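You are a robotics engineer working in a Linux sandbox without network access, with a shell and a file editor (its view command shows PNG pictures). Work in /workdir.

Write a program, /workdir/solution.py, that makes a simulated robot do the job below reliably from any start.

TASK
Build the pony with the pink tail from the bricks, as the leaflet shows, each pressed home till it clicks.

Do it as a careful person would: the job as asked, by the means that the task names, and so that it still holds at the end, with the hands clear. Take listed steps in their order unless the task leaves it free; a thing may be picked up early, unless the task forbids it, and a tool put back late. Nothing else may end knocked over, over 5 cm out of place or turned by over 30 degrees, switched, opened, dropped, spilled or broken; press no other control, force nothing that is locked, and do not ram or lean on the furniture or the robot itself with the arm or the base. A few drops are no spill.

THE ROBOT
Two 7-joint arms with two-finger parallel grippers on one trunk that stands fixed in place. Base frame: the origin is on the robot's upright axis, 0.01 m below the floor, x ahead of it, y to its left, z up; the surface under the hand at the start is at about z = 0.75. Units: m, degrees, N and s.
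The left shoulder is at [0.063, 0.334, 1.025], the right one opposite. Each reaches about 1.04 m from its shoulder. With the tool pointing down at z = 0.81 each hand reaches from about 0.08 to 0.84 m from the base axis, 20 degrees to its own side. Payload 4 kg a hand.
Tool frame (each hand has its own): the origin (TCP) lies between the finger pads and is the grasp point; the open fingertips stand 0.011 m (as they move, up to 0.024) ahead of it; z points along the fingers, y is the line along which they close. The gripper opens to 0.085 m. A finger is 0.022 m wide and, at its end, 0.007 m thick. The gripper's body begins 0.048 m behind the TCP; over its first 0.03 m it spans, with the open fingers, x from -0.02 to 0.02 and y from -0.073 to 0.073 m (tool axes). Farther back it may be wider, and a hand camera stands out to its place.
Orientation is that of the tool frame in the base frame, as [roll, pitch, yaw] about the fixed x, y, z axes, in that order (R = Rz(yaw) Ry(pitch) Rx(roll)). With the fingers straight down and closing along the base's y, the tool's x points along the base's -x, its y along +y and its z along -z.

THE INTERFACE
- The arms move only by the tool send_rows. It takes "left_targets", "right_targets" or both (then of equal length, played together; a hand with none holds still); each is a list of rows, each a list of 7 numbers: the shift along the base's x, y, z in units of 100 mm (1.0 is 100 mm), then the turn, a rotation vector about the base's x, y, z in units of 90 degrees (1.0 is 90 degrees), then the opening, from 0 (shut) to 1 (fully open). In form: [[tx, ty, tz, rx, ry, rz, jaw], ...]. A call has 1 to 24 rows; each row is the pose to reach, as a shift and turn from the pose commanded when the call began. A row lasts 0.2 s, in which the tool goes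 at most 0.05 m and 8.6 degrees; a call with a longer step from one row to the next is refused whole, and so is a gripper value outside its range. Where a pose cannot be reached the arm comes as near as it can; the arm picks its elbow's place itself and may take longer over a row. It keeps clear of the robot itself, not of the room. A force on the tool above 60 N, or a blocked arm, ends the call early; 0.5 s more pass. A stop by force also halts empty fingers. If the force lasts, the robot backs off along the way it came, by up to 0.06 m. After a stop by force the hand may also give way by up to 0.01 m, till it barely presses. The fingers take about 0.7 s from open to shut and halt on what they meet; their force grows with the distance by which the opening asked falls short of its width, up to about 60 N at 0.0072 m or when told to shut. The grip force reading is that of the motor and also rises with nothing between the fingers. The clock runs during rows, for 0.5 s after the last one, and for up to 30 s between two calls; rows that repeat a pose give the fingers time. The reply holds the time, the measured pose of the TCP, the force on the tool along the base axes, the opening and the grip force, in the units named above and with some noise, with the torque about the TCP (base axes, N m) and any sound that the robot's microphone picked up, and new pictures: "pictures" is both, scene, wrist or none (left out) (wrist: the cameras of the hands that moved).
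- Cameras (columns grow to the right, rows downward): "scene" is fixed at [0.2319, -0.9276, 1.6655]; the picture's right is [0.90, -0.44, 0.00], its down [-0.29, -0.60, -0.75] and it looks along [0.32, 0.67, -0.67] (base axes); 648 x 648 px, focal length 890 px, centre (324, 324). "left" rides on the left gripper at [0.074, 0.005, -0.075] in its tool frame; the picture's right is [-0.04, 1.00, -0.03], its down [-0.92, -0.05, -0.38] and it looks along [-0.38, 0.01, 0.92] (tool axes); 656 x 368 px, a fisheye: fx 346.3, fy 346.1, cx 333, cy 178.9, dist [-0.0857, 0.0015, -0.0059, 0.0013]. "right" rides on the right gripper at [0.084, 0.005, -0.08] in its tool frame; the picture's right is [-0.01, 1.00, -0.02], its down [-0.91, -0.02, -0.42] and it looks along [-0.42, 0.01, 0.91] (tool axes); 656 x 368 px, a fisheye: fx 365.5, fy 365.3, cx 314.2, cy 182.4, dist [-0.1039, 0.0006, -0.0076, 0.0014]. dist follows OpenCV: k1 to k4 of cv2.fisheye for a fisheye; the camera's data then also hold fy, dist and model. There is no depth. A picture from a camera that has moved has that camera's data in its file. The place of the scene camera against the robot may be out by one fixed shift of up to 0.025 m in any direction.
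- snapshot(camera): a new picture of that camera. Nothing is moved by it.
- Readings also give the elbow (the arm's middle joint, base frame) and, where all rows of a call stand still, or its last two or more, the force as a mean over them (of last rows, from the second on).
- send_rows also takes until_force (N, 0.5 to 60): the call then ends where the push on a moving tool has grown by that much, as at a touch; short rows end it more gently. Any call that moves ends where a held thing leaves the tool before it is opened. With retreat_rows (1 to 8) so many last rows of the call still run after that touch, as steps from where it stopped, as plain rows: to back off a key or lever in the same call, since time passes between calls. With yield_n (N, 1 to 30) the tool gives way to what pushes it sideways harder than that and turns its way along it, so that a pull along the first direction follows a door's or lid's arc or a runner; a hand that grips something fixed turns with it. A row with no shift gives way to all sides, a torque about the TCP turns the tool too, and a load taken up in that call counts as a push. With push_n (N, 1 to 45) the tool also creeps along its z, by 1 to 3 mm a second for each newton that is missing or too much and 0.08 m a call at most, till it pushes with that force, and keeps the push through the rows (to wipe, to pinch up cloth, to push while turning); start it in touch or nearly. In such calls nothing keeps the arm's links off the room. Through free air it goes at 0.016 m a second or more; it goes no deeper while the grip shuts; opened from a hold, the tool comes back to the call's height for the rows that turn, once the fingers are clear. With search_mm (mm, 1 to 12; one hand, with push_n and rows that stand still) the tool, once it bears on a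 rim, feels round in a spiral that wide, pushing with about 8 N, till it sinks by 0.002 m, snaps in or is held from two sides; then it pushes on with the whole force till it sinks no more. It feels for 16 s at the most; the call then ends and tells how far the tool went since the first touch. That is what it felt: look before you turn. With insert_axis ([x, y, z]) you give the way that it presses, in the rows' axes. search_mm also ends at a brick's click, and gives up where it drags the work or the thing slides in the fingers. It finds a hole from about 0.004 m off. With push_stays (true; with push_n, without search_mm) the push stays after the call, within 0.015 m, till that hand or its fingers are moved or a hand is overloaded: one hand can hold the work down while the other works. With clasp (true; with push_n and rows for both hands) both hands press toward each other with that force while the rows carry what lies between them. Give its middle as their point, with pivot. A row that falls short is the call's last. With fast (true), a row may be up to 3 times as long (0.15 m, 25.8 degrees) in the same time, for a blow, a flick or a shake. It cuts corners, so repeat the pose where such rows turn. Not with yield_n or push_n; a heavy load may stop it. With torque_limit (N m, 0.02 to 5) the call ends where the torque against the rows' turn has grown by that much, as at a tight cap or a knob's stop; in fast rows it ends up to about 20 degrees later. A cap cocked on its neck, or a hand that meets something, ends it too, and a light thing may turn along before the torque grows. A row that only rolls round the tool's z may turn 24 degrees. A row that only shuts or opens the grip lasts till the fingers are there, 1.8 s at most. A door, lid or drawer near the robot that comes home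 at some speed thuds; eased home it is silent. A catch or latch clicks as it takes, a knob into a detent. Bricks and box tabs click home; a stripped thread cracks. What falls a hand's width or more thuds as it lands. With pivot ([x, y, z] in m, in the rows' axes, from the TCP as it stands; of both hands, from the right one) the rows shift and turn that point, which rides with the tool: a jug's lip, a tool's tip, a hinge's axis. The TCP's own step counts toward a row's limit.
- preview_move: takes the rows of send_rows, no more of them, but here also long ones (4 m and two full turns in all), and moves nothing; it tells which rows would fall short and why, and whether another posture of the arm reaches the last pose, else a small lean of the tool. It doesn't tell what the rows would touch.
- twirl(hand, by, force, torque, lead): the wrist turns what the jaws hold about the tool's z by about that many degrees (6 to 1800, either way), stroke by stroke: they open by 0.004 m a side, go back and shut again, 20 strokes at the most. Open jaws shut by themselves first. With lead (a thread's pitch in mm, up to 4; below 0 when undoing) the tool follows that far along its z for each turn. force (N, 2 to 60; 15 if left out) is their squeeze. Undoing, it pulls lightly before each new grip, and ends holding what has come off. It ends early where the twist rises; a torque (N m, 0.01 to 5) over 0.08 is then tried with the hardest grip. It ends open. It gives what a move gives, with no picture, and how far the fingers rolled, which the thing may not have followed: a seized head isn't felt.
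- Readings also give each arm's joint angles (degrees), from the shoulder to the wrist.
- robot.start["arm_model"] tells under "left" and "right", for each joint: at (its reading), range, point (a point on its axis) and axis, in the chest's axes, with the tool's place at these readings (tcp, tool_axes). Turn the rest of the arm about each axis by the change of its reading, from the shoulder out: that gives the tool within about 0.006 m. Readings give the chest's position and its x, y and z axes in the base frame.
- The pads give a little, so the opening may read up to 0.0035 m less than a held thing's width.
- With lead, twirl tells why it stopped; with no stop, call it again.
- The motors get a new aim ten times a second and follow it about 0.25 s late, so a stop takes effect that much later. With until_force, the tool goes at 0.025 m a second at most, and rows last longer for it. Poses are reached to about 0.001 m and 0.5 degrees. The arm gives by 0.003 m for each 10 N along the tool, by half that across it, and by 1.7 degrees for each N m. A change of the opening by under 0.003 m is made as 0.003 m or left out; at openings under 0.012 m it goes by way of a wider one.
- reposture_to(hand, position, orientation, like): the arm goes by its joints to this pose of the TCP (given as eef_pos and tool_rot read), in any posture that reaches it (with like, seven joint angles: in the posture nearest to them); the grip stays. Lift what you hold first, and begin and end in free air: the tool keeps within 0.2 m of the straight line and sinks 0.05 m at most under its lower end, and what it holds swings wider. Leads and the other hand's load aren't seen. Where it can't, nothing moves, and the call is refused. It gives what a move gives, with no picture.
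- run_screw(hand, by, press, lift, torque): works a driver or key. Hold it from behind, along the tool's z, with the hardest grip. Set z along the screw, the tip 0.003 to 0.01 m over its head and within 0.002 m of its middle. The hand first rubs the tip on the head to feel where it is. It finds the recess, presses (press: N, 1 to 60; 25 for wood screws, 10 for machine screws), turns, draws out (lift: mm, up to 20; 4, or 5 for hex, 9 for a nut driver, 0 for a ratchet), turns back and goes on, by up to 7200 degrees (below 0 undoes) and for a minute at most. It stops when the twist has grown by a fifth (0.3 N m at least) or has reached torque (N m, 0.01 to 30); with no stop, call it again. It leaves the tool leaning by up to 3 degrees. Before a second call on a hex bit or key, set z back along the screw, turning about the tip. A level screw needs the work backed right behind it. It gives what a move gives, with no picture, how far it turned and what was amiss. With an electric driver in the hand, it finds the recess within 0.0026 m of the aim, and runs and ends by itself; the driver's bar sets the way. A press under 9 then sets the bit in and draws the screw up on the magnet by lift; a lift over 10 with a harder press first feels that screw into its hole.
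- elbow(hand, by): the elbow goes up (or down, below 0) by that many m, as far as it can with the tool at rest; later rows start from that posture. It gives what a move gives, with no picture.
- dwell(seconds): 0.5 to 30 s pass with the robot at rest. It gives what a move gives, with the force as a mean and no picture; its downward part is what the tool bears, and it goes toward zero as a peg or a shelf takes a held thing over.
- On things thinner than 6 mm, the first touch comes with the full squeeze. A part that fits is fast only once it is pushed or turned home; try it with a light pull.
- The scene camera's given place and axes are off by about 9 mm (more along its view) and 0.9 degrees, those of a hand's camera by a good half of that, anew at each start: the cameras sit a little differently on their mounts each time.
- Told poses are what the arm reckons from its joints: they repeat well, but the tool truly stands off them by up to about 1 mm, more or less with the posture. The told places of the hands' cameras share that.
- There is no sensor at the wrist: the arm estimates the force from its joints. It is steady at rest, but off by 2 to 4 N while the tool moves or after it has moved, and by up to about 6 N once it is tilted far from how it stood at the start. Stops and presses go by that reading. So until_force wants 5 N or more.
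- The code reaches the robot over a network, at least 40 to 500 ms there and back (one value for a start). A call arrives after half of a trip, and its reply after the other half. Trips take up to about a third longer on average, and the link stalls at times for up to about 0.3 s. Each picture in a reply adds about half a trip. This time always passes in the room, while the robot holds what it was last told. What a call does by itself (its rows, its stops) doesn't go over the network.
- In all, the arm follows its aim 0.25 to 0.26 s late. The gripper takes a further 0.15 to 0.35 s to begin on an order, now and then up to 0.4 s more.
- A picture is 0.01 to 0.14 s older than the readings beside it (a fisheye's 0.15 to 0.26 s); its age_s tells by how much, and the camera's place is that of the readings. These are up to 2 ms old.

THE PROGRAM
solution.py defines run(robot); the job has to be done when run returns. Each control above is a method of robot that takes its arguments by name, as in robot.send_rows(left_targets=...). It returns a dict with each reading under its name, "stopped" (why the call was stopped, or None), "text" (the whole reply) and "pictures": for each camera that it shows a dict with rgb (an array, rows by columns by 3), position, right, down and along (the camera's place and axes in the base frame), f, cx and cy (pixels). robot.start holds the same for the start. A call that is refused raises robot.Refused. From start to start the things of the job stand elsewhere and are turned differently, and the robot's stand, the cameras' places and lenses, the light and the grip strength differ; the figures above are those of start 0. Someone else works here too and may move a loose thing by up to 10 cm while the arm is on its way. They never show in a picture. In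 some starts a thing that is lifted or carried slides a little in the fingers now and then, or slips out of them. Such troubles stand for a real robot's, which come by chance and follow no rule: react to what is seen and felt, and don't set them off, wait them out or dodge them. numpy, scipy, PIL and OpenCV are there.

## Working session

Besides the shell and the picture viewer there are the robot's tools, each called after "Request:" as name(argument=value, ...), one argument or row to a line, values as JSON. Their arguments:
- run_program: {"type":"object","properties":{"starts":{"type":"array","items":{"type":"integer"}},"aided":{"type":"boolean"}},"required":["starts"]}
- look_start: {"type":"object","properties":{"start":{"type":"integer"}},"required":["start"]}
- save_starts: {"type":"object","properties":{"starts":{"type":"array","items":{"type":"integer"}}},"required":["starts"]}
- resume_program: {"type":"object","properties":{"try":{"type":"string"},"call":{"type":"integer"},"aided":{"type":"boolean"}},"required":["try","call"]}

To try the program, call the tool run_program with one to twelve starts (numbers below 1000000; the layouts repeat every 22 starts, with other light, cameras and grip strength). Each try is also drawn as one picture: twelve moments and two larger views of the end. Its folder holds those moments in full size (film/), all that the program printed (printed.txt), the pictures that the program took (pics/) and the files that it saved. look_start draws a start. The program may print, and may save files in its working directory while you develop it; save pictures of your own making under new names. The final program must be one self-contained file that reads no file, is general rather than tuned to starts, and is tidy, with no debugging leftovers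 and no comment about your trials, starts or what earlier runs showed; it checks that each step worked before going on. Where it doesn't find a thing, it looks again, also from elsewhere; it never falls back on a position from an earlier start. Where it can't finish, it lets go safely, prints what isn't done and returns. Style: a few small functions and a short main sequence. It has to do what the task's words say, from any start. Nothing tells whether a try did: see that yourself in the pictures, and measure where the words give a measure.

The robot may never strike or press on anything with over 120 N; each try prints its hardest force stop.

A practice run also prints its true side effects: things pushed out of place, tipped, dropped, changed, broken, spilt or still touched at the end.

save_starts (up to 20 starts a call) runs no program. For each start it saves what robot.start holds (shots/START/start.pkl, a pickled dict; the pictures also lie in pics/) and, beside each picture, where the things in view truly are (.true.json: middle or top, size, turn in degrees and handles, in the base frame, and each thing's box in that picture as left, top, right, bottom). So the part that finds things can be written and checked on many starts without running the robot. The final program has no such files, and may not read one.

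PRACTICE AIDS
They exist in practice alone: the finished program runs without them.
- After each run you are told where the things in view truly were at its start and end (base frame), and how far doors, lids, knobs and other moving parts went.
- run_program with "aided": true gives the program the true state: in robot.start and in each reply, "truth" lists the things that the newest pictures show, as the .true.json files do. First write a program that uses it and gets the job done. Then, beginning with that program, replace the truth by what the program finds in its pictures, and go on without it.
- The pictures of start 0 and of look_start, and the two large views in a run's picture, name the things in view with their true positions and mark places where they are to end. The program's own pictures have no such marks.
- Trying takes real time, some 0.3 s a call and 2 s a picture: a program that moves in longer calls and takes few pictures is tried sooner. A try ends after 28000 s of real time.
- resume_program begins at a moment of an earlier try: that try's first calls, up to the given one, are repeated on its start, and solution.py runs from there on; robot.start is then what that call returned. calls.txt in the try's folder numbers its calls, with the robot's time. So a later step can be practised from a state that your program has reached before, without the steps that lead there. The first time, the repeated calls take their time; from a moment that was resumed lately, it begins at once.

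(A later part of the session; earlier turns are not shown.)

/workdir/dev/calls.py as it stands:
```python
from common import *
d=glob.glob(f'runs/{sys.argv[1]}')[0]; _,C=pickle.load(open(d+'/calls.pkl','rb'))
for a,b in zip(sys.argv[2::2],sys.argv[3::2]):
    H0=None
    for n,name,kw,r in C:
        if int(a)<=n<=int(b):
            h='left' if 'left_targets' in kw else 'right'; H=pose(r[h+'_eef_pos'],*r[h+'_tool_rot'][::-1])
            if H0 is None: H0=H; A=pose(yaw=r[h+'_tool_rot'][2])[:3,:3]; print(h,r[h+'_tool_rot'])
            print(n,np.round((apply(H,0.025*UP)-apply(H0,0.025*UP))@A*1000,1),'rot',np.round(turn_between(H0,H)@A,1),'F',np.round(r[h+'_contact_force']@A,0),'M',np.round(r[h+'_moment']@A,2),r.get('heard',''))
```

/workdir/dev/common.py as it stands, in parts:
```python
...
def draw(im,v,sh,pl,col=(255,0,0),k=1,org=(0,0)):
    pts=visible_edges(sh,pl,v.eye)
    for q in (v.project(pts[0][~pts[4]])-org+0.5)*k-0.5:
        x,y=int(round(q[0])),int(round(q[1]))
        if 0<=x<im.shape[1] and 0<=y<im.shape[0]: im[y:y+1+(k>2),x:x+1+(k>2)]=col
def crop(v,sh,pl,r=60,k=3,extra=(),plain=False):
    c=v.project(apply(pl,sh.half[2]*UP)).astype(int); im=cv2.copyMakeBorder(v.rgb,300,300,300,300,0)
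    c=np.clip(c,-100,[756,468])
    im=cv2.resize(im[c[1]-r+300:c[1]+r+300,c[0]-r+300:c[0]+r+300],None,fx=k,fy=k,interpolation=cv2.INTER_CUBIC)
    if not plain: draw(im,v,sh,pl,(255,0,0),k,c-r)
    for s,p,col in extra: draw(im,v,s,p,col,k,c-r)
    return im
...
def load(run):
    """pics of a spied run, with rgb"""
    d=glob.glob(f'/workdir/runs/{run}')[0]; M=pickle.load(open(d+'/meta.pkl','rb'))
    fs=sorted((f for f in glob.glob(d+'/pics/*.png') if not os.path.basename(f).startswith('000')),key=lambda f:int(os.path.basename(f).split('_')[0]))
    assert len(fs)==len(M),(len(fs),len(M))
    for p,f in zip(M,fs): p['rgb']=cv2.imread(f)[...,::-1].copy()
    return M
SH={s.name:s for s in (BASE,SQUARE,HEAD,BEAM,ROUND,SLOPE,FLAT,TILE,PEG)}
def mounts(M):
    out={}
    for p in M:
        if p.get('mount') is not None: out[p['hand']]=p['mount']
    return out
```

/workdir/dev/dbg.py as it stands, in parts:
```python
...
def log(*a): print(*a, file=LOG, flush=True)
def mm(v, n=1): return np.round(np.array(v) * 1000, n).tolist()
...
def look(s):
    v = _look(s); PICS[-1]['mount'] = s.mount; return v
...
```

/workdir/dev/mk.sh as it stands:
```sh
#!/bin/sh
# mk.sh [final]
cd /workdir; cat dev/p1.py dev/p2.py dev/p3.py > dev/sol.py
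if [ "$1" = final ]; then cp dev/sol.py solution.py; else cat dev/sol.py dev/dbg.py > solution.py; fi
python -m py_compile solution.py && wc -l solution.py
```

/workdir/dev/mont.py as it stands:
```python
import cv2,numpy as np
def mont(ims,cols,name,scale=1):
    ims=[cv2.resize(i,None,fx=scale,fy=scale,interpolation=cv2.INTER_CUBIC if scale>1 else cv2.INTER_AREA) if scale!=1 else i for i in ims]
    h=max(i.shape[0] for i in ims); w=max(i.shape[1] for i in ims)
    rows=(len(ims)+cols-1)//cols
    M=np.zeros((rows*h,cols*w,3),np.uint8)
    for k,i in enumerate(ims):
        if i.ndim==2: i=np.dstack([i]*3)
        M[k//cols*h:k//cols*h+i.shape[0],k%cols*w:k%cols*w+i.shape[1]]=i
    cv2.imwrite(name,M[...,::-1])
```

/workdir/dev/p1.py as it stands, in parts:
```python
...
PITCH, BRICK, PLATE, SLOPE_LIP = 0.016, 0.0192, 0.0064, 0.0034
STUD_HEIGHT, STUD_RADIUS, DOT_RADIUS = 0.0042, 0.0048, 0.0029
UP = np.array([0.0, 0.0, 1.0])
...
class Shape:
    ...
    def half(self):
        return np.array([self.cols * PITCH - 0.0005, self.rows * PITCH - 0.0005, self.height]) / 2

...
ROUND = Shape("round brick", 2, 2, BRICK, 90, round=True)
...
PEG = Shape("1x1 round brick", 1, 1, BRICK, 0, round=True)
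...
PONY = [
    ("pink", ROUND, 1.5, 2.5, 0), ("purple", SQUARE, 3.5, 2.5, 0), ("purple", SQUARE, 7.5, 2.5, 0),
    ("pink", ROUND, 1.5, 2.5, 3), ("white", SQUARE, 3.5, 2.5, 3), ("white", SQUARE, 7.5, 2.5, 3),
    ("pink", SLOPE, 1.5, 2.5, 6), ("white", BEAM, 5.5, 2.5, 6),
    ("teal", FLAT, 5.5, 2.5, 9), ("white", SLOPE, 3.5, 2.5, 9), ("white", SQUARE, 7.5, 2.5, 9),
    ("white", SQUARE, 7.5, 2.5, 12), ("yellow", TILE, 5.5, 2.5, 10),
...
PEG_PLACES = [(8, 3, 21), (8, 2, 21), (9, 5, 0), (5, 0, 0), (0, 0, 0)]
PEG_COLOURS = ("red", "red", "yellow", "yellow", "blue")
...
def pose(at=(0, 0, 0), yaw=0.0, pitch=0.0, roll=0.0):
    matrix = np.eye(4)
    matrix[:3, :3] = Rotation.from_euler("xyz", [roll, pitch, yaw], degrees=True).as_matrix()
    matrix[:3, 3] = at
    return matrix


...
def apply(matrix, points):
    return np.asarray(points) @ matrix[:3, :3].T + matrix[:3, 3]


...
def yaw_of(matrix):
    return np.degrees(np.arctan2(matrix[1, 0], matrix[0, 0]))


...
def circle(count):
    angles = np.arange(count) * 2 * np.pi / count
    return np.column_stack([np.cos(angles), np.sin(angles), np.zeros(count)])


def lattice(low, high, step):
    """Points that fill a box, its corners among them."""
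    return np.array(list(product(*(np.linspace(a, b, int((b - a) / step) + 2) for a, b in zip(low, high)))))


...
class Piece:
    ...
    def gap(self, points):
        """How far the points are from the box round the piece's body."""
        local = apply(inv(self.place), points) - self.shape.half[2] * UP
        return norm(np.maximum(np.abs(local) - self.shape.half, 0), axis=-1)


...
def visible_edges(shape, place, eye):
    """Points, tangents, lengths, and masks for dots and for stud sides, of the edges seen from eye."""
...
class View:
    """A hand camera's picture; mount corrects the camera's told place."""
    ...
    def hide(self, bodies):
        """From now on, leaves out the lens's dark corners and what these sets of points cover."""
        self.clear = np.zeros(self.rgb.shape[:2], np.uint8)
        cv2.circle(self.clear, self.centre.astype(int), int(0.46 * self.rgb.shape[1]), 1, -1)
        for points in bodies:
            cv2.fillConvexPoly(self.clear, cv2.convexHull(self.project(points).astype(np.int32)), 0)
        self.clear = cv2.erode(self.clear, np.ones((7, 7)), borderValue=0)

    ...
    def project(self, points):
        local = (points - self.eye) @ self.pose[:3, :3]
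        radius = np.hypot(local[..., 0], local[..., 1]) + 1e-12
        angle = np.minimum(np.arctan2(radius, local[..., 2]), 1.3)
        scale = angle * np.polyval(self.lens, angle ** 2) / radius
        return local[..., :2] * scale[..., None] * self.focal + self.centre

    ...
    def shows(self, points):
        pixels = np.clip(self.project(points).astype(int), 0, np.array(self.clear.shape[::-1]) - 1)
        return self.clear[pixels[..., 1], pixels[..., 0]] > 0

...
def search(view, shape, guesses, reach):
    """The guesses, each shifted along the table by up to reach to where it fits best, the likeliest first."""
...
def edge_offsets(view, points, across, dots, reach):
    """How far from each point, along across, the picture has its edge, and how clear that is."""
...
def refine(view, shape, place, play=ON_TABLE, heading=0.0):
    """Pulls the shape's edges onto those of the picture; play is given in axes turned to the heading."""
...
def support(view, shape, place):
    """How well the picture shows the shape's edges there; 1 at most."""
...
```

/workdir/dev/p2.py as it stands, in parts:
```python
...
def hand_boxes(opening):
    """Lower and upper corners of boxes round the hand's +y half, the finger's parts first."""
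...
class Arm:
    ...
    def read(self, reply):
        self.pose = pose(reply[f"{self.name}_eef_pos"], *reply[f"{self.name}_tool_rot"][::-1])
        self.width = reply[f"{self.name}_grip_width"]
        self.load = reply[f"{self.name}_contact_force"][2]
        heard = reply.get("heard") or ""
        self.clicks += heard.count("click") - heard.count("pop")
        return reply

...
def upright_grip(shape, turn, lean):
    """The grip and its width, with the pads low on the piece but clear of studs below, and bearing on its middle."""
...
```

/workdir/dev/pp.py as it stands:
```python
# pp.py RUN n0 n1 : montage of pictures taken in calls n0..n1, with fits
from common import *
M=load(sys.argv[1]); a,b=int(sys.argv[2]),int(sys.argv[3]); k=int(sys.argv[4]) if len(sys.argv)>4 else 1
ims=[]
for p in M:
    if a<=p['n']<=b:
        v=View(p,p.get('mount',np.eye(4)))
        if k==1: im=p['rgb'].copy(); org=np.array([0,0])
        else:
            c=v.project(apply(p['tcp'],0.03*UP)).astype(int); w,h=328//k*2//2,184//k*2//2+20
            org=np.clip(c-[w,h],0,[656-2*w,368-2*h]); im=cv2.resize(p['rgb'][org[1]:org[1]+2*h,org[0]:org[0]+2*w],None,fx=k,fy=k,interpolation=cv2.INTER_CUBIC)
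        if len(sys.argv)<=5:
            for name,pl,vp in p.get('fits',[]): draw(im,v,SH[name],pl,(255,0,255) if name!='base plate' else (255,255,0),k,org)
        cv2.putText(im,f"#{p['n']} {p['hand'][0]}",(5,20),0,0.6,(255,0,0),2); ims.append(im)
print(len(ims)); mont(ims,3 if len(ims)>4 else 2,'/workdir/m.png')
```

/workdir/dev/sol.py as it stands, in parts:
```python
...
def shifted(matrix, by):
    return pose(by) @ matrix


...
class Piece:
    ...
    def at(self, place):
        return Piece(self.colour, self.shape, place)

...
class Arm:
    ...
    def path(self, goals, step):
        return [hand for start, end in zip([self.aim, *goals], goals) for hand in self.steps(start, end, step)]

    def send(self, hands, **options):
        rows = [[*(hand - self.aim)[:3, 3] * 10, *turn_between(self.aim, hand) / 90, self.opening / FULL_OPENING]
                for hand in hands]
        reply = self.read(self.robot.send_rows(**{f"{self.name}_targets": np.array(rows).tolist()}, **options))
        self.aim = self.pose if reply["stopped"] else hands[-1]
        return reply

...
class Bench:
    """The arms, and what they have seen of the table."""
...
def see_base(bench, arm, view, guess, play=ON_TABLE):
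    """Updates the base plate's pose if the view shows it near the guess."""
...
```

View /workdir/m.png

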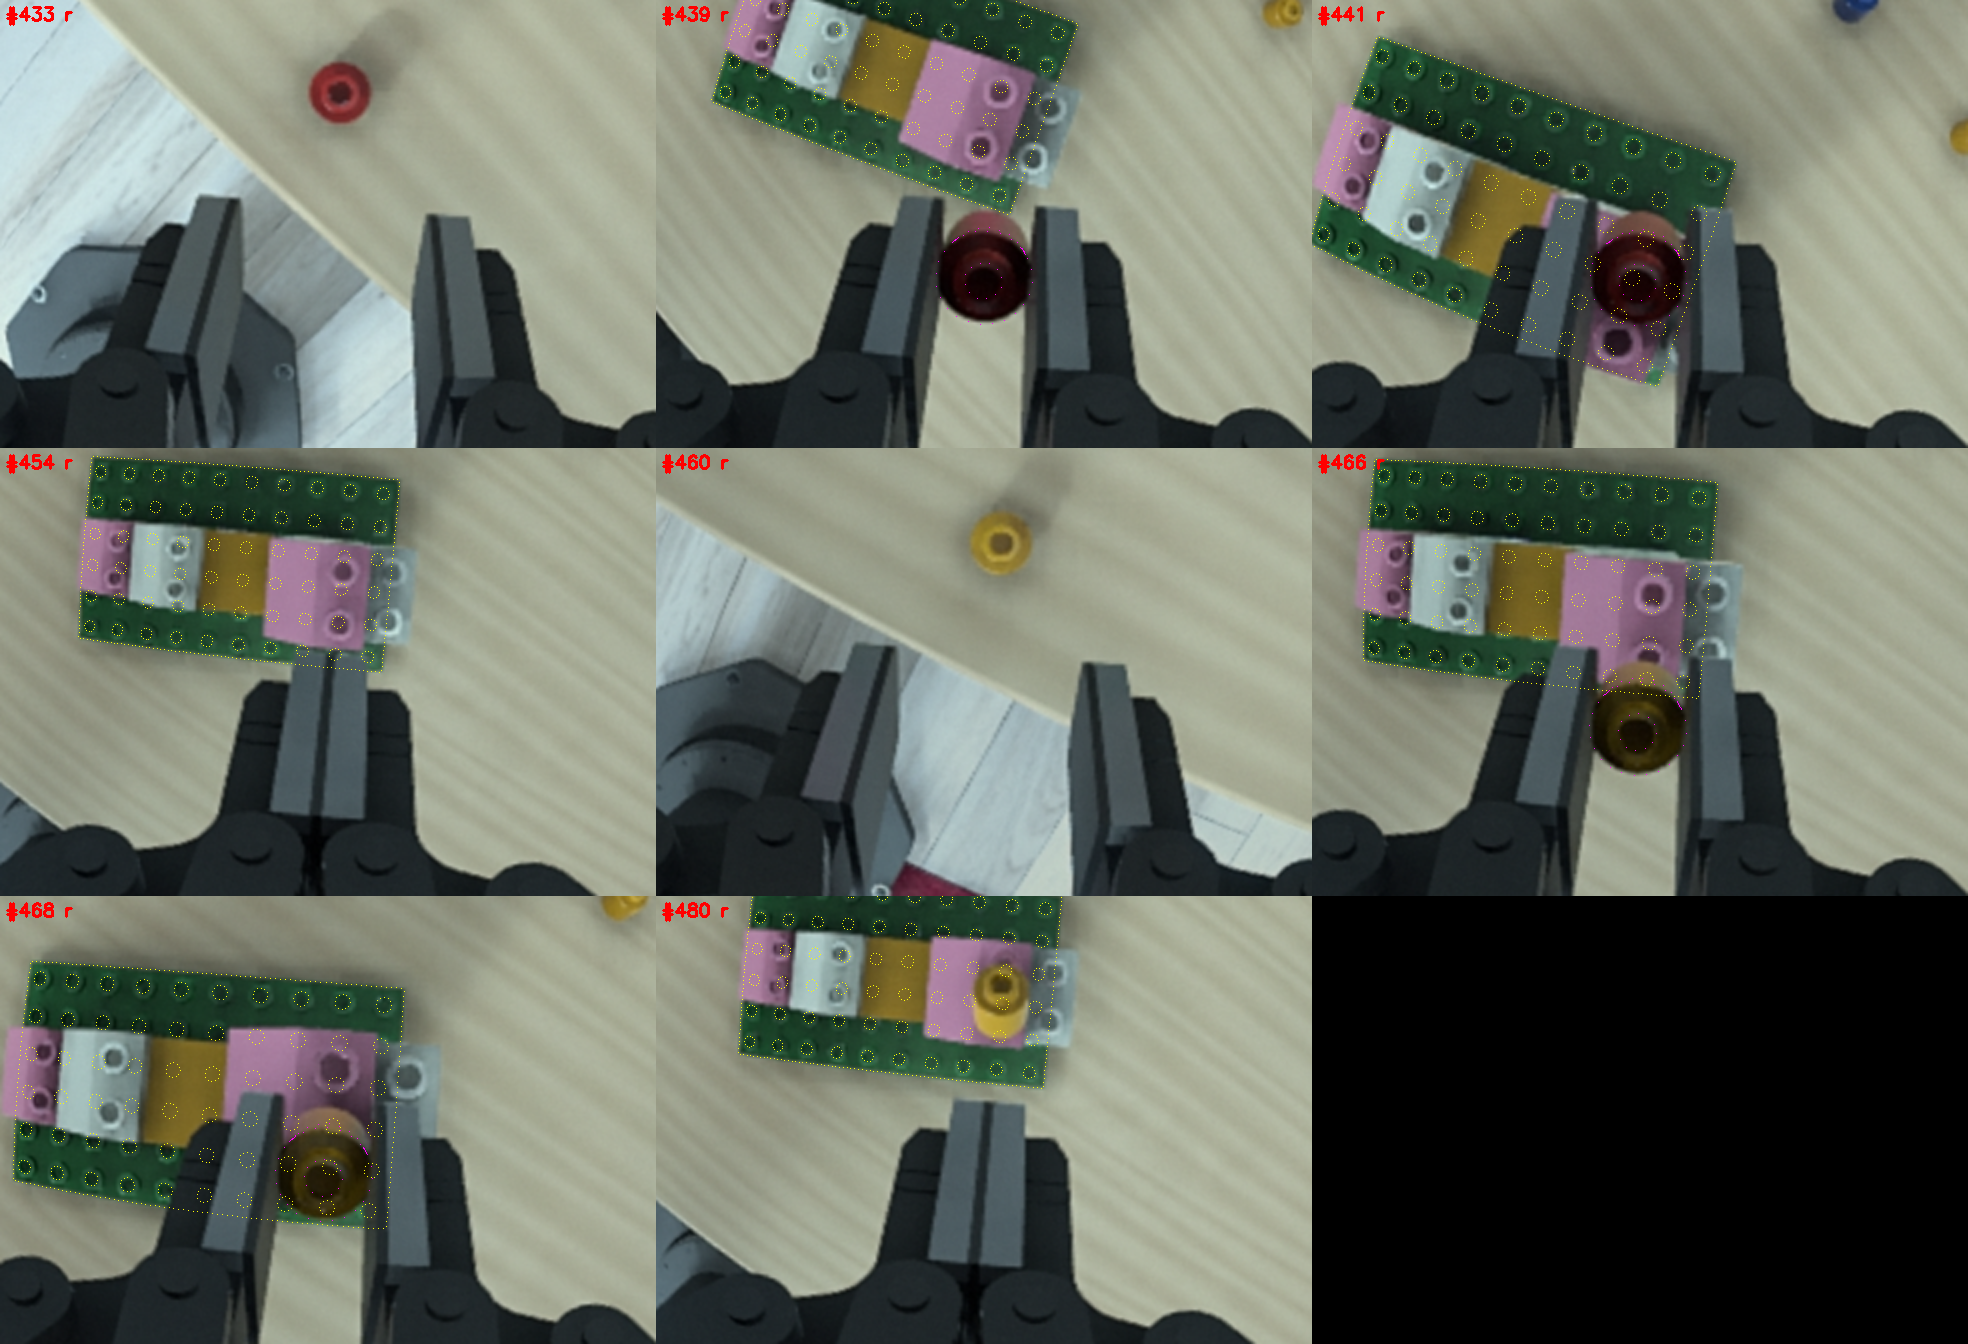

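```bash
cd /workdir && cat > dev/t_sup.py <<'E'
from common import *
import re
def steps_of(run):
    d=glob.glob(f'runs/{run}')[0]; out={}; cur=None
    for l in open(d+'/log.txt'):
        if l.startswith('PLAN'): cur=int(l.split()[1])
        m=re.match(r'   #(\d+)',l)
        if m: out[int(m[1])]=cur
    return out
parts=PONY+[(c,PEG,*p) for c,p in zip(PEG_COLOURS,PEG_PLACES)]
ST=[Piece(c,s,pose([(col-4.5)*PITCH,(row-2.5)*PITCH,(lv+1)*PLATE])) for c,s,col,row,lv in parts]
if __name__=='__main__':
  for run in sys.argv[1:]:
    M=load(run); so=steps_of(run); print(run)
    for p in M:
        f=p.get('fits',[])
        if len(f)==2 and so[p['n']] is not None and so[p['n']]>=3:
            k=so[p['n']]; st=ST[k]; v=View(p,p['mount']); held=Piece('x',SH[f[0][0]],f[0][1]); base=f[1][1]
            base=pose(base[:3,3],yaw_of(base))
            under=[q for q in ST[:k] if abs(q.place[2,3]+q.shape.height-st.place[2,3])<0.001 and q.gap(st.points).min()<1e-4]
            if not under: continue
            u=under[-1]
            parts_=[lattice(*box,1)*[1,s,1] for box in hand_boxes(p['width'])[:3] for s in (1,-1)]
            v.hide([apply(p['tcp'],x) for x in parts_]+[held.points]+[apply(base,q.points) for q in ST[:k] if q.place[2,3]>u.place[2,3]+0.001])
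            g=base@u.place; r=refine(v,u.shape,g,(0.003,0.003,1e-5,1e-5,1e-5,1e-5))
            A=pose(yaw=np.degrees(np.arctan2(p['tcp'][0,1],-p['tcp'][1,1])))[:3,:3]
            print(p['n'],k,str(u)[:14].ljust(14),'d world',np.round((r-g)[:2,3]*1000,1),'hand',np.round(((r-g)[:3,3]@A)[:2]*1000,1),'sup %.2f -> %.2f'%(support(v,u.shape,g),support(v,u.shape,r)),'seen %.2f'%v.shows(visible_edges(u.shape,g,v.eye)[0]).mean())
E
python dev/t_sup.py 011_start0 011_start10 011_start2 | awk 'NF==1 || $2>=10'
```

```text
011_start0
265 10 white 2x6 bric d world [0.2 0.3] hand [ 0.3 -0.1] sup 0.85 -> 0.81 seen 0.09
267 10 white 2x6 bric d world [0. 0.] hand [0. 0.] sup 0.00 -> 0.00 seen 0.00
284 11 white 2x2 bric d world [-0.2 -0. ] hand [-0.2 -0.1] sup 0.80 -> 0.80 seen 1.00
286 11 white 2x2 bric d world [2.3 1.7] hand [1.7 2.3] sup -0.14 -> 0.73 seen 0.04
304 12 teal plate     d world [0.3 1. ] hand [1.1 0. ] sup 0.44 -> 0.39 seen 0.45
306 12 teal plate     d world [ 1.  -0.3] hand [ 0.  -1.1] sup 0.27 -> 0.28 seen 0.19
321 13 white 2x2 bric d world [-0.1 -0.2] hand [-0.  -0.2] sup 0.78 -> 0.81 seen 1.00
323 13 white 2x2 bric d world [ 0.  -0.3] hand [ 0.1 -0.3] sup 0.61 -> 0.62 seen 0.23
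353 14 white 2x3 bric d world [0.7 0.1] hand [ 0.4 -0.6] sup 0.73 -> 0.83 seen 0.72
355 14 white 2x3 bric d world [ 0.7 -0. ] hand [ 0.2 -0.7] sup 0.61 -> 0.75 seen 0.17
365 14 white 2x3 bric d world [ 0.8 -0.1] hand [ 0.2 -0.8] sup 0.66 -> 0.80 seen 0.72
367 14 white 2x3 bric d world [ 0.8 -0. ] hand [ 0.2 -0.7] sup 0.57 -> 0.73 seen 0.17
384 15 pink slope     d world [-0.1 -0.2] hand [-0.1 -0.2] sup 0.68 -> 0.69 seen 1.00
386 15 pink slope     d world [ 0.1 -0. ] hand [ 0.1 -0. ] sup 0.65 -> 0.64 seen 0.32
397 15 pink slope     d world [ 0.1 -0.3] hand [ 0.1 -0.3] sup 0.64 -> 0.63 seen 1.00
399 15 pink slope     d world [ 0.1 -0.1] hand [ 0.1 -0.1] sup 0.59 -> 0.57 seen 0.32
418 16 pink slope     d world [ 0.8 -0.3] hand [ 0.8 -0.1] sup 0.58 -> 0.64 seen 0.55
420 16 pink slope     d world [ 1.  -0.1] hand [1.  0.2] sup 0.44 -> 0.64 seen 0.34
011_start10
324 10 white 2x6 bric d world [ 0.5 -0.8] hand [ 0.9 -0.1] sup 0.65 -> 0.65 seen 0.11
326 10 white 2x6 bric d world [0. 0.] hand [0. 0.] sup 0.00 -> 0.00 seen 0.00
347 11 white 2x2 bric d world [ 0.1 -0. ] hand [ 0.1 -0.1] sup 0.70 -> 0.70 seen 1.00
349 11 white 2x2 bric d world [0.1 0. ] hand [ 0.1 -0. ] sup 0.57 -> 0.56 seen 0.24
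367 12 teal plate     d world [ 0.4 -0.7] hand [ 0.8 -0.1] sup 0.60 -> 0.65 seen 0.08
369 12 teal plate     d world [0. 0.] hand [0. 0.] sup 0.00 -> 0.00 seen 0.00
388 13 white 2x2 bric d world [-0.  -0.1] hand [-0. -0.] sup 0.77 -> 0.77 seen 1.00
390 13 white 2x2 bric d world [-0. -0.] hand [-0. -0.] sup 0.61 -> 0.61 seen 0.24
419 14 white 2x3 bric d world [-0.3  0. ] hand [-0.2 -0.2] sup 0.76 -> 0.78 seen 1.00
421 14 white 2x3 bric d world [-0.1 -0. ] hand [-0.  -0.1] sup 0.68 -> 0.69 seen 0.35
439 15 pink slope     d world [ 0.2 -0.4] hand [-0.2 -0.4] sup 0.74 -> 0.80 seen 1.00
441 15 pink slope     d world [ 0.7 -0.1] hand [ 0.4 -0.6] sup 0.35 -> 0.38 seen 0.38
466 16 pink slope     d world [ 0.7 -0.1] hand [ 0.5 -0.5] sup 0.40 -> 0.42 seen 0.48
468 16 pink slope     d world [-0.1  0.4] hand [0.1 0.3] sup 0.61 -> 0.69 seen 0.16
011_start2
251 10 white 2x6 bric d world [-0.1  0.4] hand [0.4 0.1] sup 0.82 -> 0.80 seen 0.05
253 10 white 2x6 bric d world [-0.1 -0. ] hand [-0.   0.1] sup 0.28 -> 0.28 seen 0.00
267 11 white 2x2 bric d world [-0.2 -0.3] hand [-0.2 -0.3] sup 0.78 -> 0.82 seen 1.00
269 11 white 2x2 bric d world [-0.3 -0.3] hand [-0.3 -0.3] sup 0.28 -> 0.35 seen 0.12
285 12 teal plate     d world [0. 0.] hand [0. 0.] sup 0.00 -> 0.00 seen 0.00
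287 12 teal plate     d world [0. 0.] hand [0. 0.] sup 0.00 -> 0.00 seen 0.00
307 13 white 2x2 bric d world [-0.3 -0.2] hand [-0.3 -0.2] sup 0.68 -> 0.73 seen 1.00
309 13 white 2x2 bric d world [-0.2 -0.1] hand [-0.2 -0.1] sup 0.61 -> 0.60 seen 0.23
338 14 white 2x3 bric d world [0.5 0.1] hand [ 0.1 -0.5] sup 0.74 -> 0.81 seen 0.70
340 14 white 2x3 bric d world [0.5 0.3] hand [ 0.3 -0.6] sup 0.47 -> 0.66 seen 0.14
354 15 pink slope     d world [-0.1 -0.1] hand [-0.1 -0.1] sup 0.64 -> 0.66 seen 1.00
356 15 pink slope     d world [ 0.1 -0.1] hand [ 0.1 -0.1] sup 0.51 -> 0.50 seen 0.40
367 16 pink slope     d world [-0.2 -0.1] hand [-0.2 -0.1] sup 0.54 -> 0.53 seen 0.49
369 16 pink slope     d world [0.1 0.1] hand [0.1 0.1] sup 0.75 -> 0.73 seen 0.32
```

```bash
cd /workdir && cat > dev/t_hp.py <<'E'
from common import *
ims=[]
for run in sys.argv[1:]:
    M=load(run)
    for p in M:
        f=p.get('fits',[])
        if (f and f[0][0]==PEG.name) or (p is M[-1] and run[-1]=='0'):
            v=View(p,p['mount'])
            pl=f[0][1] if f else p['tcp']@inv(upright_grip(PEG,0,42 if run.endswith('t0') else 34)[0])
            im=crop(v,PEG,pl,40,4,plain=True); im=np.clip(255*(im/255.)**0.6,0,255).astype(np.uint8)
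            c=v.project(apply(pl,PEG.half[2]*UP)).astype(int)
            draw(im,v,PEG,pl,(0,255,0),4,c-40)
            cv2.putText(im,f"{run[9:]} #{p['n']} {p['width']*1000:.1f}",(5,20),0,0.6,(255,0,0),2); ims.append(im)
mont(ims,6,'m.png')
E
python dev/t_hp.py 011_start0 011_start10 011_start2
```

```text
(no output)
```

View /workdir/m.png

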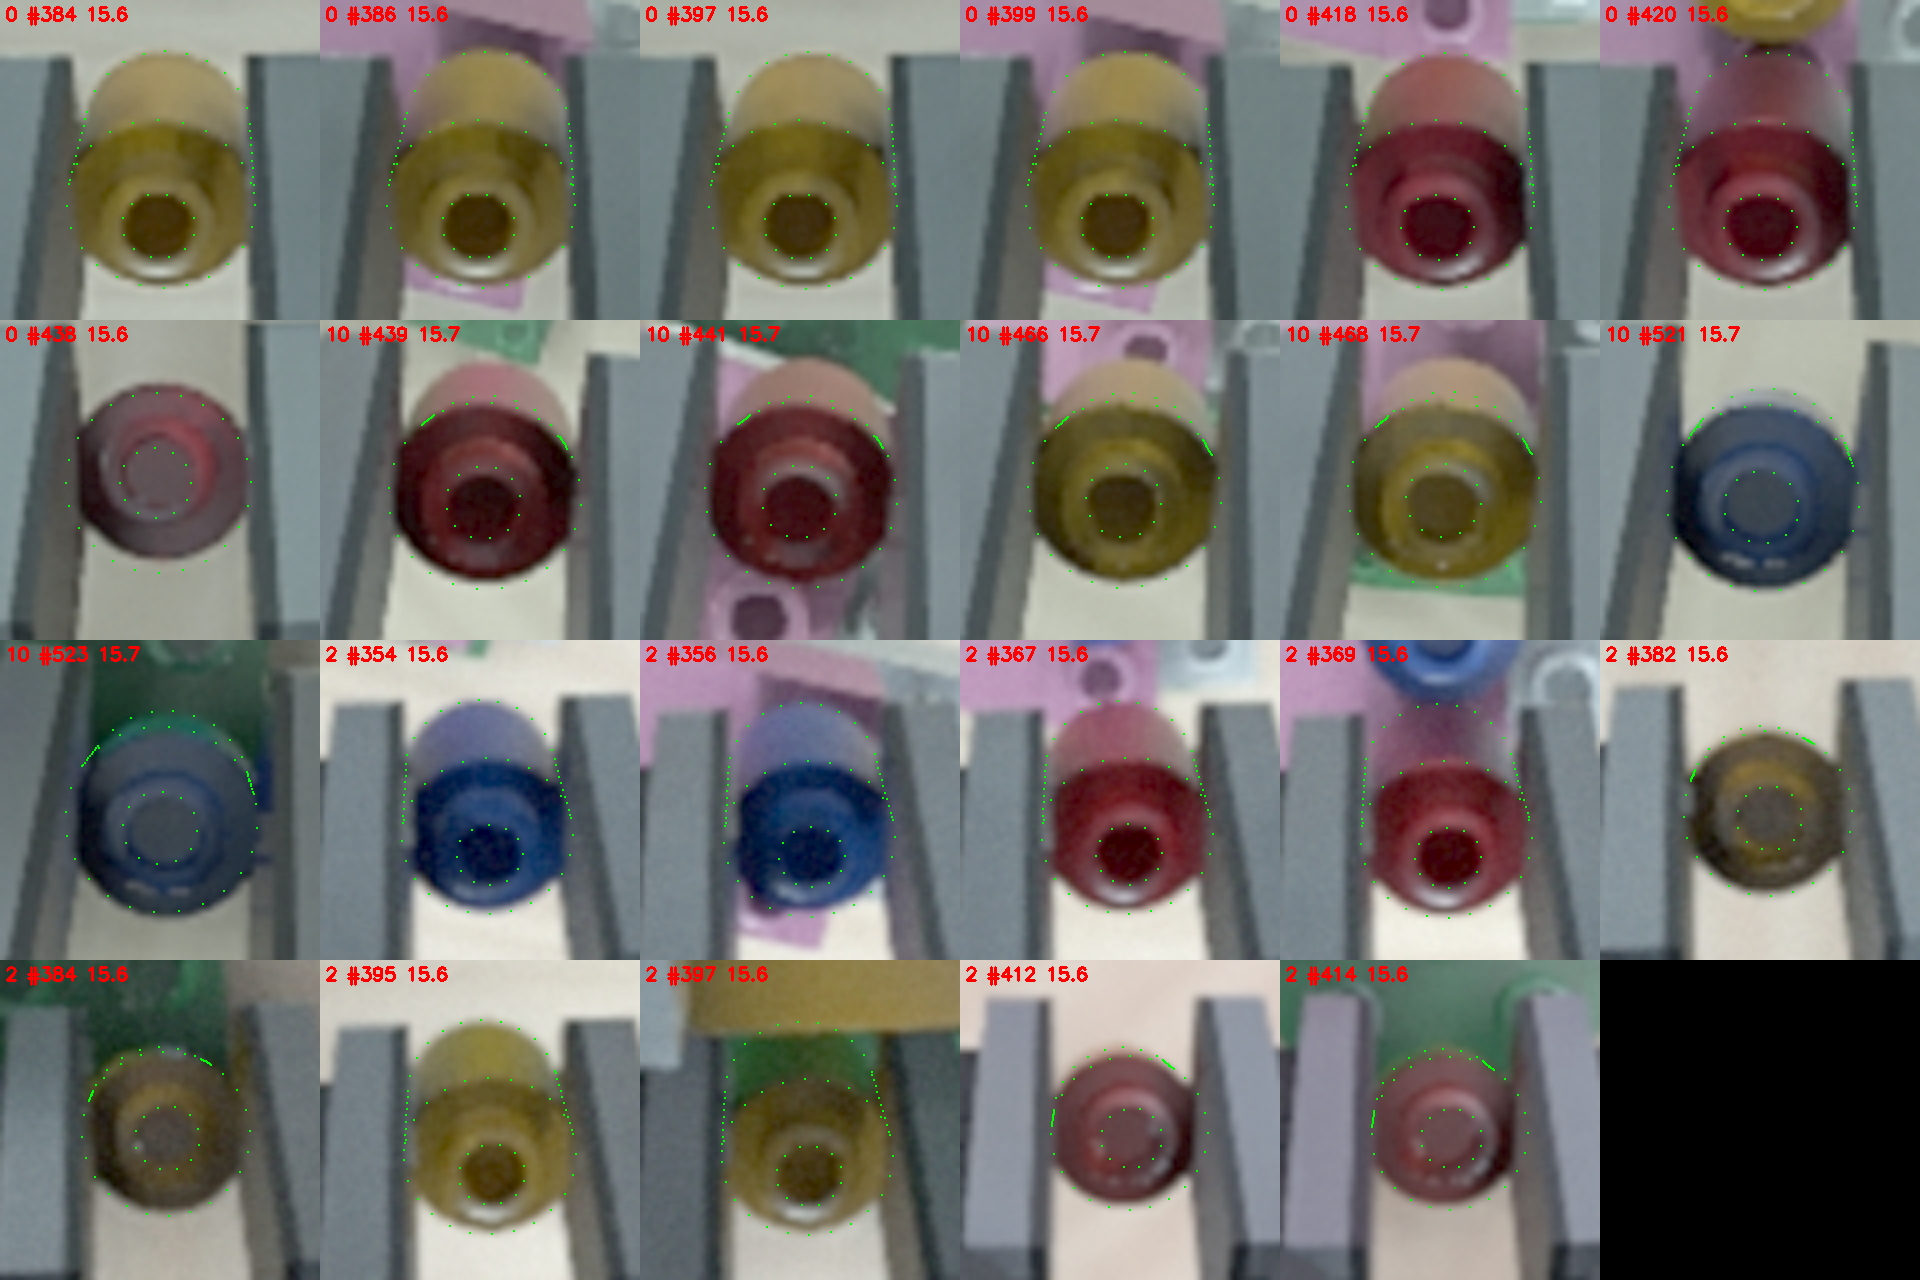

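```bash
cd /workdir
cat > dev/t_bias.py <<'E'
import re,glob,sys,numpy as np
for f in sorted(glob.glob(f'/workdir/runs/{sys.argv[1]}/log.txt')):
    L=open(f).read().split('\n'); rows=[]; seats=[]; 
    ev=[]
    for l in L:
        if l.startswith('  seat'): ev.append(('s',np.array([float(x) for x in l.split()[1:]])))
        elif l.startswith('   #'): ev.append(('p',np.array(eval(re.search(r' p(\[.*?\])',l)[1]))))
        elif l.startswith('PLAN'): ev.append(('k',int(l.split()[1])))
    k=0
    for i,e in enumerate(ev):
        if e[0]=='k': k=e[1]
        if ''.join(x[0] for x in ev[i:i+5])=='sppsp' and k in (0,2,5,8,11,13,14,15,17,18,19):
            s1,a,b,s2,c=[x[1] for x in ev[i:i+5]]
            rows.append([*(a-s1)[:2],*(b-s1)[:2],*(c-s2)[:2],(b-s1)[2]-8.5]); print(k,np.round(rows[-1],1))
    print(f,np.mean(rows,0).round(2),np.std(rows,0).round(2))
E
python dev/t_bias.py '011*'
cat > dev/t_rad.py <<'E'
from common import *
for run in sys.argv[1:]:
    M=load(run)
    for p in M:
        f=p.get('fits',[])
        if f and f[0][0] in (PEG.name,ROUND.name):
            v=View(p,p['mount']); pl=f[0][1]; sh=SH[f[0][0]]; o=[]
            for r,z,dot in [(sh.half[0]-0.0003,BRICK,False)]+[(DOT_RADIUS,BRICK+STUD_HEIGHT,True)]*(sh is PEG):
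                c=circle(48); pts=apply(pl,c*r+z*UP); ac=c@pl[:3,:3].T
                off,cl=edge_offsets(v,pts,ac,np.full(48,dot),0.0012)
                A=np.c_[c[:,:2],np.ones(48)]; x=np.zeros(3)
                for _ in range(8):
                    w=cl/(0.00015**2+(A@x-off)**2); x=np.linalg.solve((A.T*w)@A,(A.T*w)@off)
                o+=[np.round(x[:2]*1000,2),round((r+x[2])*1000,2),round(cl.mean(),2)]
            print(run,p['n'],sh.name[:5],*o)
E
python dev/t_rad.py 011_start0 011_start10 011_start2 | awk 'NR%2'
```

```text
0 [ 0.  -0.1 -0.1 -0.1  1.1 -0.6 -0.2]
2 [ 0.2  0.3  0.  -0.1  0.3 -0.4  0.1]
5 [-0.6  0.1 -0.5  0.   1.2  0.2 -0.3]
8 [ 0.2  0.   0.2  0.   0.8  0.5 -1.1]
11 [ 0.   0.8 -0.2  0.7  0.3  0.  -0.1]
13 [-0.6 -0.4 -0.6 -0.4  0.8  0.3  0. ]
14 [-0.2  0.   0.  -0.1  0.5  0.2  0.1]
14 [0.2 0.4 0.2 0.4 1.9 0.1 0. ]
15 [ 0.   0.4  0.   0.3  0.8  0.5 -0.4]
15 [-0.3 -0.2  0.   0.   1.8 -0.1 -0.3]
/workdir/runs/011_start0/log.txt [-0.11  0.13 -0.1   0.07  0.95  0.07 -0.22] [0.29 0.33 0.25 0.3  0.53 0.34 0.34]
0 [-0.2  0.1 -0.2  0.1  0.7  0.1  0.1]
2 [-0.5  0.4 -0.2  0.1  0.9  0.3 -0.4]
5 [-0.8  0.2 -0.2  0.1  0.6  0.  -0.4]
8 [-0.1 -0.3  0.  -0.1  0.3 -1.  -0.4]
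11 [-0.1 -0.1 -0.1 -0.2  0.1  0.2  0. ]
13 [ 0.3 -0.2  0.  -0.4  0.2  0.1  0.3]
14 [-0.2  0.2 -0.3  0.2  0.4 -0.1 -0.3]
15 [ 0.2  0.   0.1 -0.1  0.   0.6 -0.1]
/workdir/runs/011_start10/log.txt [-0.17  0.04 -0.11 -0.04  0.4   0.02 -0.15] [0.33 0.22 0.13 0.19 0.29 0.44 0.25]
0 [-0.4 -0.6 -0.5 -0.4  0.3  0.   0.6]
2 [ 0.  -0.3  0.  -0.1  0.4  0.3  0.2]
5 [ 0.3 -0.2  0.2 -0.2 -0.4  0.1 -0.2]
8 [ 0.  -0.3  0.  -0.3  0.   0.1  0.1]
11 [ 0.2  0.  -0.1  0.1 -0.1 -0.4 -0.4]
13 [ 0.  -0.4 -0.2 -0.4  0.   0.  -0.3]
14 [-0.5  0.1 -0.2  0.2  0.4  0.  -0.2]
15 [-0.1  0.2 -0.1 -0.6  0.5  0.2  0. ]
17 [-0.3  0.3  0.2 -0.1 -0.1  0.1 -0.3]
18 [-0.2  0.3 -0.1 -0.1  0.1  0.2  0. ]
19 [-0.4  0.  -0.3  0.1  0.3 -0.2 -0.1]
/workdir/runs/011_start2/log.txt [-0.13 -0.08 -0.1  -0.16  0.13  0.04 -0.05] [0.25 0.29 0.2  0.23 0.26 0.19 0.27]
011_start0 72 round [-0.1 -0.2] 15.52 0.96
011_start0 134 round [ 0.02 -0.05] 15.64 0.91
011_start0 384 1x1 r [-0.09 -0.07] 7.6 0.97 [-0.11  0.03] 3.02 0.99
011_start0 397 1x1 r [-0.   -0.14] 7.72 0.97 [-0.03  0.02] 3.03 0.99
011_start0 418 1x1 r [-0.   -0.13] 7.68 0.98 [-0.13 -0.11] 3.03 0.99
011_start10 72 round [0.02 0.01] 15.66 0.9
011_start10 133 round [0.14 0.05] 15.58 0.9
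011_start10 439 1x1 r [0.11 0.1 ] 7.6 1.0 [-0.33 -0.35] 2.75 0.99
011_start10 466 1x1 r [0.04 0.06] 7.62 0.99 [-0.55 -0.22] 2.79 0.99
011_start10 521 1x1 r [ 0.05 -0.01] 7.82 0.99 [-0.04  0.02] 3.1 0.9
011_start2 76 round [-0.07  0.06] 15.66 0.94
011_start2 128 round [-0.15  0.09] 15.43 0.92
011_start2 356 1x1 r [ 0.12 -0.14] 7.48 0.98 [ 0.05 -0.01] 2.88 0.98
011_start2 369 1x1 r [-0.03 -0.04] 7.54 0.98 [-0.1  -0.12] 3.02 0.99
011_start2 384 1x1 r [0.02 0.01] 7.59 0.98 [0.1  0.34] 2.66 0.88
011_start2 397 1x1 r [0.02 0.04] 7.52 0.97 [ 0.04 -0.08] 3.03 0.99
011_start2 414 1x1 r [0.21 0.3 ] 7.55 0.97 [-0.04  0.09] 3.27 0.83
```

```bash
cd /workdir && python dev/calls.py 011_start0 385 396 399 409 419 429; awk '/#378 /,/#431 /' runs/011_start0/log.txt | grep -v '^   #'; python dev/calls.py 011_start2 355 358 368 373
```

```text
right [-180.0, -17.9, -1.9]
385 [0. 0. 0.] rot [0. 0. 0.] F [-0.  2. -0.] M [ 0.13 -0.2   0.03] 
386 [ 0.  -0.1 -0.1] rot [ 0.1 -0.1  0. ] F [-0.  2. -0.] M [ 0.11 -0.18  0.02] 
387 [ 1.2 -0.2 -4.5] rot [ 0.1 -0.3  0. ] F [-2. -0.  7.] M [ 0.04 -0.23  0.  ] 
388 [ 1.  -0.3 -4.4] rot [ 0.1 -0.4  0. ] F [-0.  1.  5.] M [ 0.09 -0.11 -0.25] 
389 [ 1.  -0.2 -4.6] rot [-0.1 -0.2  0.1] F [-1. -1. 10.] M [ 0.1  -0.1  -0.19] 
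390 [ 1.1 -0.3 -4.6] rot [ 0.  -0.1  0.1] F [-0. -1. 15.] M [ 0.04 -0.07 -0.16] 
391 [ 1.1 -0.2 -4.6] rot [-0.1 -0.2  0.1] F [-3. -1. 20.] M [-0.01 -0.   -0.18] 
392 [ 1.1 -0.2 -4.6] rot [-0.2 -0.   0. ] F [-1.  0. 24.] M [-0.3  -0.15 -0.18] 
393 [ 1.1 -0.1 -4.7] rot [-0.3 -0.1  0.1] F [-1.  1. 28.] M [-0.41 -0.21 -0.21] 
394 [ 1.3  0.1 -4.9] rot [-0.3 -0.   0.1] F [-2.  1. 33.] M [-0.5  -0.15 -0.21] 
395 [ 0.9  0.5 -4.8] rot [-0.2 -0.   0.2] F [0. 0. 0.] M [ 0.12 -0.24  0.01] 
396 [-19.4   0.5  67.4] rot [-0.2 -0.1  0.2] F [ 0.  1. -1.] M [-0.13 -0.19  0.24] 
right [179.8, -17.9, -1.6]
399 [0. 0. 0.] rot [0. 0. 0.] F [-1.  1. -0.] M [ 0.11 -0.22  0.  ] 
400 [ 2.  -0.1 -4.7] rot [ 0.1 -0.5 -0.1] F [-1.  1.  6.] M [-0.41 -0.17  0.1 ] 
401 [ 2.1  0.  -4.7] rot [ 0.2 -0.7 -0. ] F [-2.  1. 12.] M [-0.27 -0.18  0.12] 
402 [ 2.1  0.  -4.7] rot [ 0.4 -0.5 -0.1] F [-1.  0. 15.] M [-0.22 -0.14  0.1 ] 
403 [ 2.2  0.1 -4.8] rot [ 0.1 -0.1 -0.1] F [-1. -1. 21.] M [-0.04 -0.15  0.07] 
404 [ 2.3 -0.1 -4.9] rot [ 0.2 -0.3 -0. ] F [-3. -0. 26.] M [-0.01 -0.1   0.08] 
405 [ 2.3 -0.1 -4.9] rot [-0.1 -0.1 -0.1] F [-1. -1. 29.] M [ 0.01 -0.06  0.07] 
406 [ 3.5  0.3 -5.7] rot [ 0.1 -0.4  0.4] F [-0. -0. 30.] M [-0.12 -0.48 -0.11] 
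407 [  1.2   0.2 -12. ] rot [ 0.   0.1 -0.1] F [-1. -1. 29.] M [ 0.08 -0.22 -0.07] click
408 [  0.3   0.6 -11.9] rot [-0.  -0.1 -0.2] F [-0.  1.  1.] M [-0.14 -0.    0.13] 
409 [  1.2   0.1 -12.2] rot [-0.  -0.1 -0.2] F [-1.  1.  1.] M [ 0.03 -0.03  0.07] 
right [-179.8, -18.1, -17.0]
419 [0. 0. 0.] rot [0. 0. 0.] F [-1.  0.  1.] M [ 0.03 -0.12  0.38] 
420 [ 0.1 -0.1  0.3] rot [0. 0. 0.] F [-1.  0.  1.] M [ 0.05 -0.15  0.39] 
421 [ 3.5 -0.5 -4.9] rot [ 0.  -0.3 -0. ] F [-2. -1.  6.] M [ 0.2  -0.27  0.03] 
422 [ 3.7 -0.4 -4.8] rot [-0.2  0.2 -0.1] F [-3.  1. 11.] M [ 0.08 -0.35 -0.07] 
423 [ 3.7 -0.3 -4.8] rot [-0.1 -0.1 -0. ] F [-3. -0. 16.] M [ 0.06 -0.38 -0.06] 
424 [ 3.7 -0.3 -4.9] rot [-0.4 -0.3 -0.1] F [-3. -0. 20.] M [ 0.1  -0.36 -0.06] 
425 [ 3.5 -0.4 -4.9] rot [-0.3  0.3 -0.1] F [-3. -1. 25.] M [ 0.03 -0.36 -0.1 ] 
426 [ 3.3 -0.3 -5.1] rot [-0.7  0.4  0.2] F [-3. -1. 30.] M [-0.08 -0.49 -0.15] 
427 [  2.3  -0.5 -12.5] rot [-0.7  0.8  0.3] F [-1. -0. 26.] M [-0.06 -0.22  0.17] click
428 [  2.5  -0.7 -12.4] rot [-0.4 -0.   0.3] F [-1.  0.  3.] M [ 0.16 -0.28  0.03] 
429 [  2.5   0.  -12.8] rot [-0.4 -0.   0.3] F [-1. -1.  1.] M [ 0.41 -0.23  0.  ] 
  held [-5.9, 0.4, 32.8] change [-0.2, 0.4, -0.0] [ 0.  -0.1  0. ] like 0.71
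  base [678.6, -126.8, 750.1] -106.76 change [1.0, 1.2, 0.0] sup 0.62 seen 0.46
  seat 665.5 -182.1 923.8
  held [-6.2, 0.6, 32.6] change [-0.3, 0.1, -0.1] [0. 0. 0.] like 0.69
  base [678.5, -127.3, 750.1] -106.70 change [-0.1, -0.5, 0.0] sup 0.71 seen 0.40
  seat 665.8 -182.5 923.8
  press
  pressed
  held [-6.0, 0.3, 32.7] change [0.2, -0.3, 0.1] [ 0.  -0.1 -0. ] like 0.72
  base [679.3, -126.4, 750.1] -106.88 change [0.8, 0.9, 0.0] sup 0.61 seen 0.46
  seat 666.2 -181.9 923.8
  held [-6.0, 0.5, 32.8] change [-0.0, 0.2, 0.1] [ 0.  -0.1  0. ] like 0.71
  base [679.3, -126.8, 750.2] -106.87 change [0.0, -0.4, 0.1] sup 0.72 seen 0.40
  seat 666.2 -182.0 923.9
  press
  pressed
PLAN 16 red 1x1 round brick | right az0 tilt18 reach0.436 cost0.3 at[595.0, -300.0, 750.0] -> right az-17 tilt18 reach0.564 cost1.4 at[655.0, -178.0, 891.0] final
  held [-5.0, 0.2, 33.1] change [0.7, 0.2, 0.4] [0. 0. 0.] like 0.69
  base [680.3, -125.6, 750.2] -107.17 change [1.0, 1.1, 0.1] sup 0.67 seen 0.44
  seat 651.0 -175.0 924.0
  held [-5.6, 0.5, 33.1] change [-0.6, 0.3, 0.0] [0. 0. 0.] like 0.64
  base [679.8, -126.0, 750.2] -107.24 change [-0.5, -0.4, 0.1] sup 0.69 seen 0.42
  seat 651.0 -175.2 924.1
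  press
  pressed
PLAN 17 red 1x1 round brick | right az14 tilt42 reach0.656 cost1.7 at[785.0, 128.0, 750.0] -> right az103 tilt42 reach0.686 cost7.3 at[697.0, -207.0, 756.0] final
right [-180.0, -18.1, 16.1]
355 [0. 0. 0.] rot [0. 0. 0.] F [-0. -0.  1.] M [0.11 0.04 0.03] 
356 [-0.2 -0.8  0.7] rot [ 0.  -0.1  0. ] F [-1.  0.  2.] M [ 0.06 -0.02 -0.06] 
357 [ 0.4 -0.7 -6. ] rot [-0.  -0.2  0. ] F [-2.  1.  5.] M [-0.15 -0.09  0.03] click
358 [-0.3 -1.3 -7.2] rot [-0.   0.1 -0. ] F [-0.  1.  1.] M [-0.22 -0.09 -0.01] 
right [-179.8, -17.9, 1.1]
368 [0. 0. 0.] rot [0. 0. 0.] F [-1. -0.  0.] M [ 0.06 -0.27  0.16] 
369 [ 0.4 -0.1  0.9] rot [ 0.  -0.1  0. ] F [-1. -0.  1.] M [ 0.06 -0.26  0.16] 
370 [ 3.2 -0.3 -6. ] rot [ 0.  -0.1  0. ] F [-1.  1.  4.] M [-0.27 -0.16 -0.03] 
371 [ 2.9 -0.4 -8. ] rot [-0.4 -0.3 -0. ] F [-1.  1.  7.] M [-0.04 -0.18 -0.03] click
372 [ 2.7 -0.4 -8. ] rot [-0.4 -0.  -0. ] F [-1.  1.  1.] M [-0.08 -0.25  0.  ] 
373 [ 2.7 -0.3 -8.1] rot [-0.1 -0.1 -0. ] F [-1.  1. -0.] M [-0.17 -0.3   0.01] 
```

```bash
cd /workdir && cat > dev/mkexp.py <<'E'
# mkexp.py RUN CALL NBUILT expfile : solution.py = dev build + state at that call + experiment
from common import *
run,n,k,ef=sys.argv[1],int(sys.argv[2]),int(sys.argv[3]),sys.argv[4]
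d=glob.glob(f'runs/{run}')[0]; M=[p for p in pickle.load(open(d+'/meta.pkl','rb')) if p['n']<=n]
base=[f[1] for p in M for f in p.get('fits',[]) if f[0]=='base plate'][-1]
held=[inv(p['tcp'])@f[1] for p in M for f in p.get('fits',[]) if f[0]!='base plate'][-1:]
pegs=[l.split()[1] for l in open(d+'/log.txt') if l.startswith('PEGS')][0]
s=open('dev/sol.py').read()+f'''
MOUNTS={ {h:m.tolist() for h,m in mounts(M).items()} }
BASE0=pose({base[:3,3].tolist()},{yaw_of(base)})
HELD0=np.array({[h.tolist() for h in held]})
NAMES=dict(r='red',y='yellow',b='blue')
STEPS=[Piece(c,s,pose([(col-4.5)*PITCH,(row-2.5)*PITCH,(lv+1)*PLATE])) for c,s,col,row,lv in PONY+[(NAMES[c],PEG,*p) for c,p in zip("{pegs}",PEG_PLACES)]]
def restore(robot):
    b=Bench(robot); b.base=BASE0; b.built=STEPS[:{k}]
    for a in b.arms: a.mount=np.array(MOUNTS[a.name])
    return b
'''+open(ef).read()+open('dev/dbg.py').read()
open('solution.py','w').write(s)
E
cat > dev/e1.py <<'E'
def run(robot):
    b=restore(robot); arm=b.arms[1]; step=STEPS[15]; arm.held=step.at(HELD0[0]); arm.opening=0
    offs=[(0,0),(-1,0),(1,0),(0,1),(0,-1),(-1,-1),(-1,1),(1,1),(1,-1),(-2,0),(2,0),(0,2),(0,-2),(0.5,0.5),(-0.5,0.5),(0.5,-0.5),(-0.5,-0.5),(0,0),(3,0),(-3,0)]
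    for dx,dy in offs:
        v=arm.look(); see_base(b,arm,v,b.base); seat=b.base@step.place; now=arm.pose@arm.held.place
        hand=seat@pose(yaw=yaw_of(now)-yaw_of(seat))@inv(arm.held.place); o=np.array([dx,dy,0])/1000; out=[]
        for z in (5.0,2.0):
            arm.send(arm.path([shifted(hand,o+z/1000*UP)]*2,0.002)); out+=[mm((arm.pose@arm.held.place-seat)[:3,3]),arm.load]
        log('PECK',dx,dy,*out,mm(b.base[:2,3]))
        if arm.clicks: break
        arm.send(arm.path([shifted(hand,o+0.0085*UP)],0.003))
E
dev/mk.sh; python dev/mkexp.py 011_start0 386 15 dev/e1.py; sed -n 384,389p runs/011_start0/calls.txt | cut -c1-150
```

```text
1213 solution.py
384 747.7 s send_rows
385 751.5 s send_rows
386 752.4 s send_rows
387 754.5 s send_rows
388 756.6 s send_rows
389 757.6 s send_rows
```

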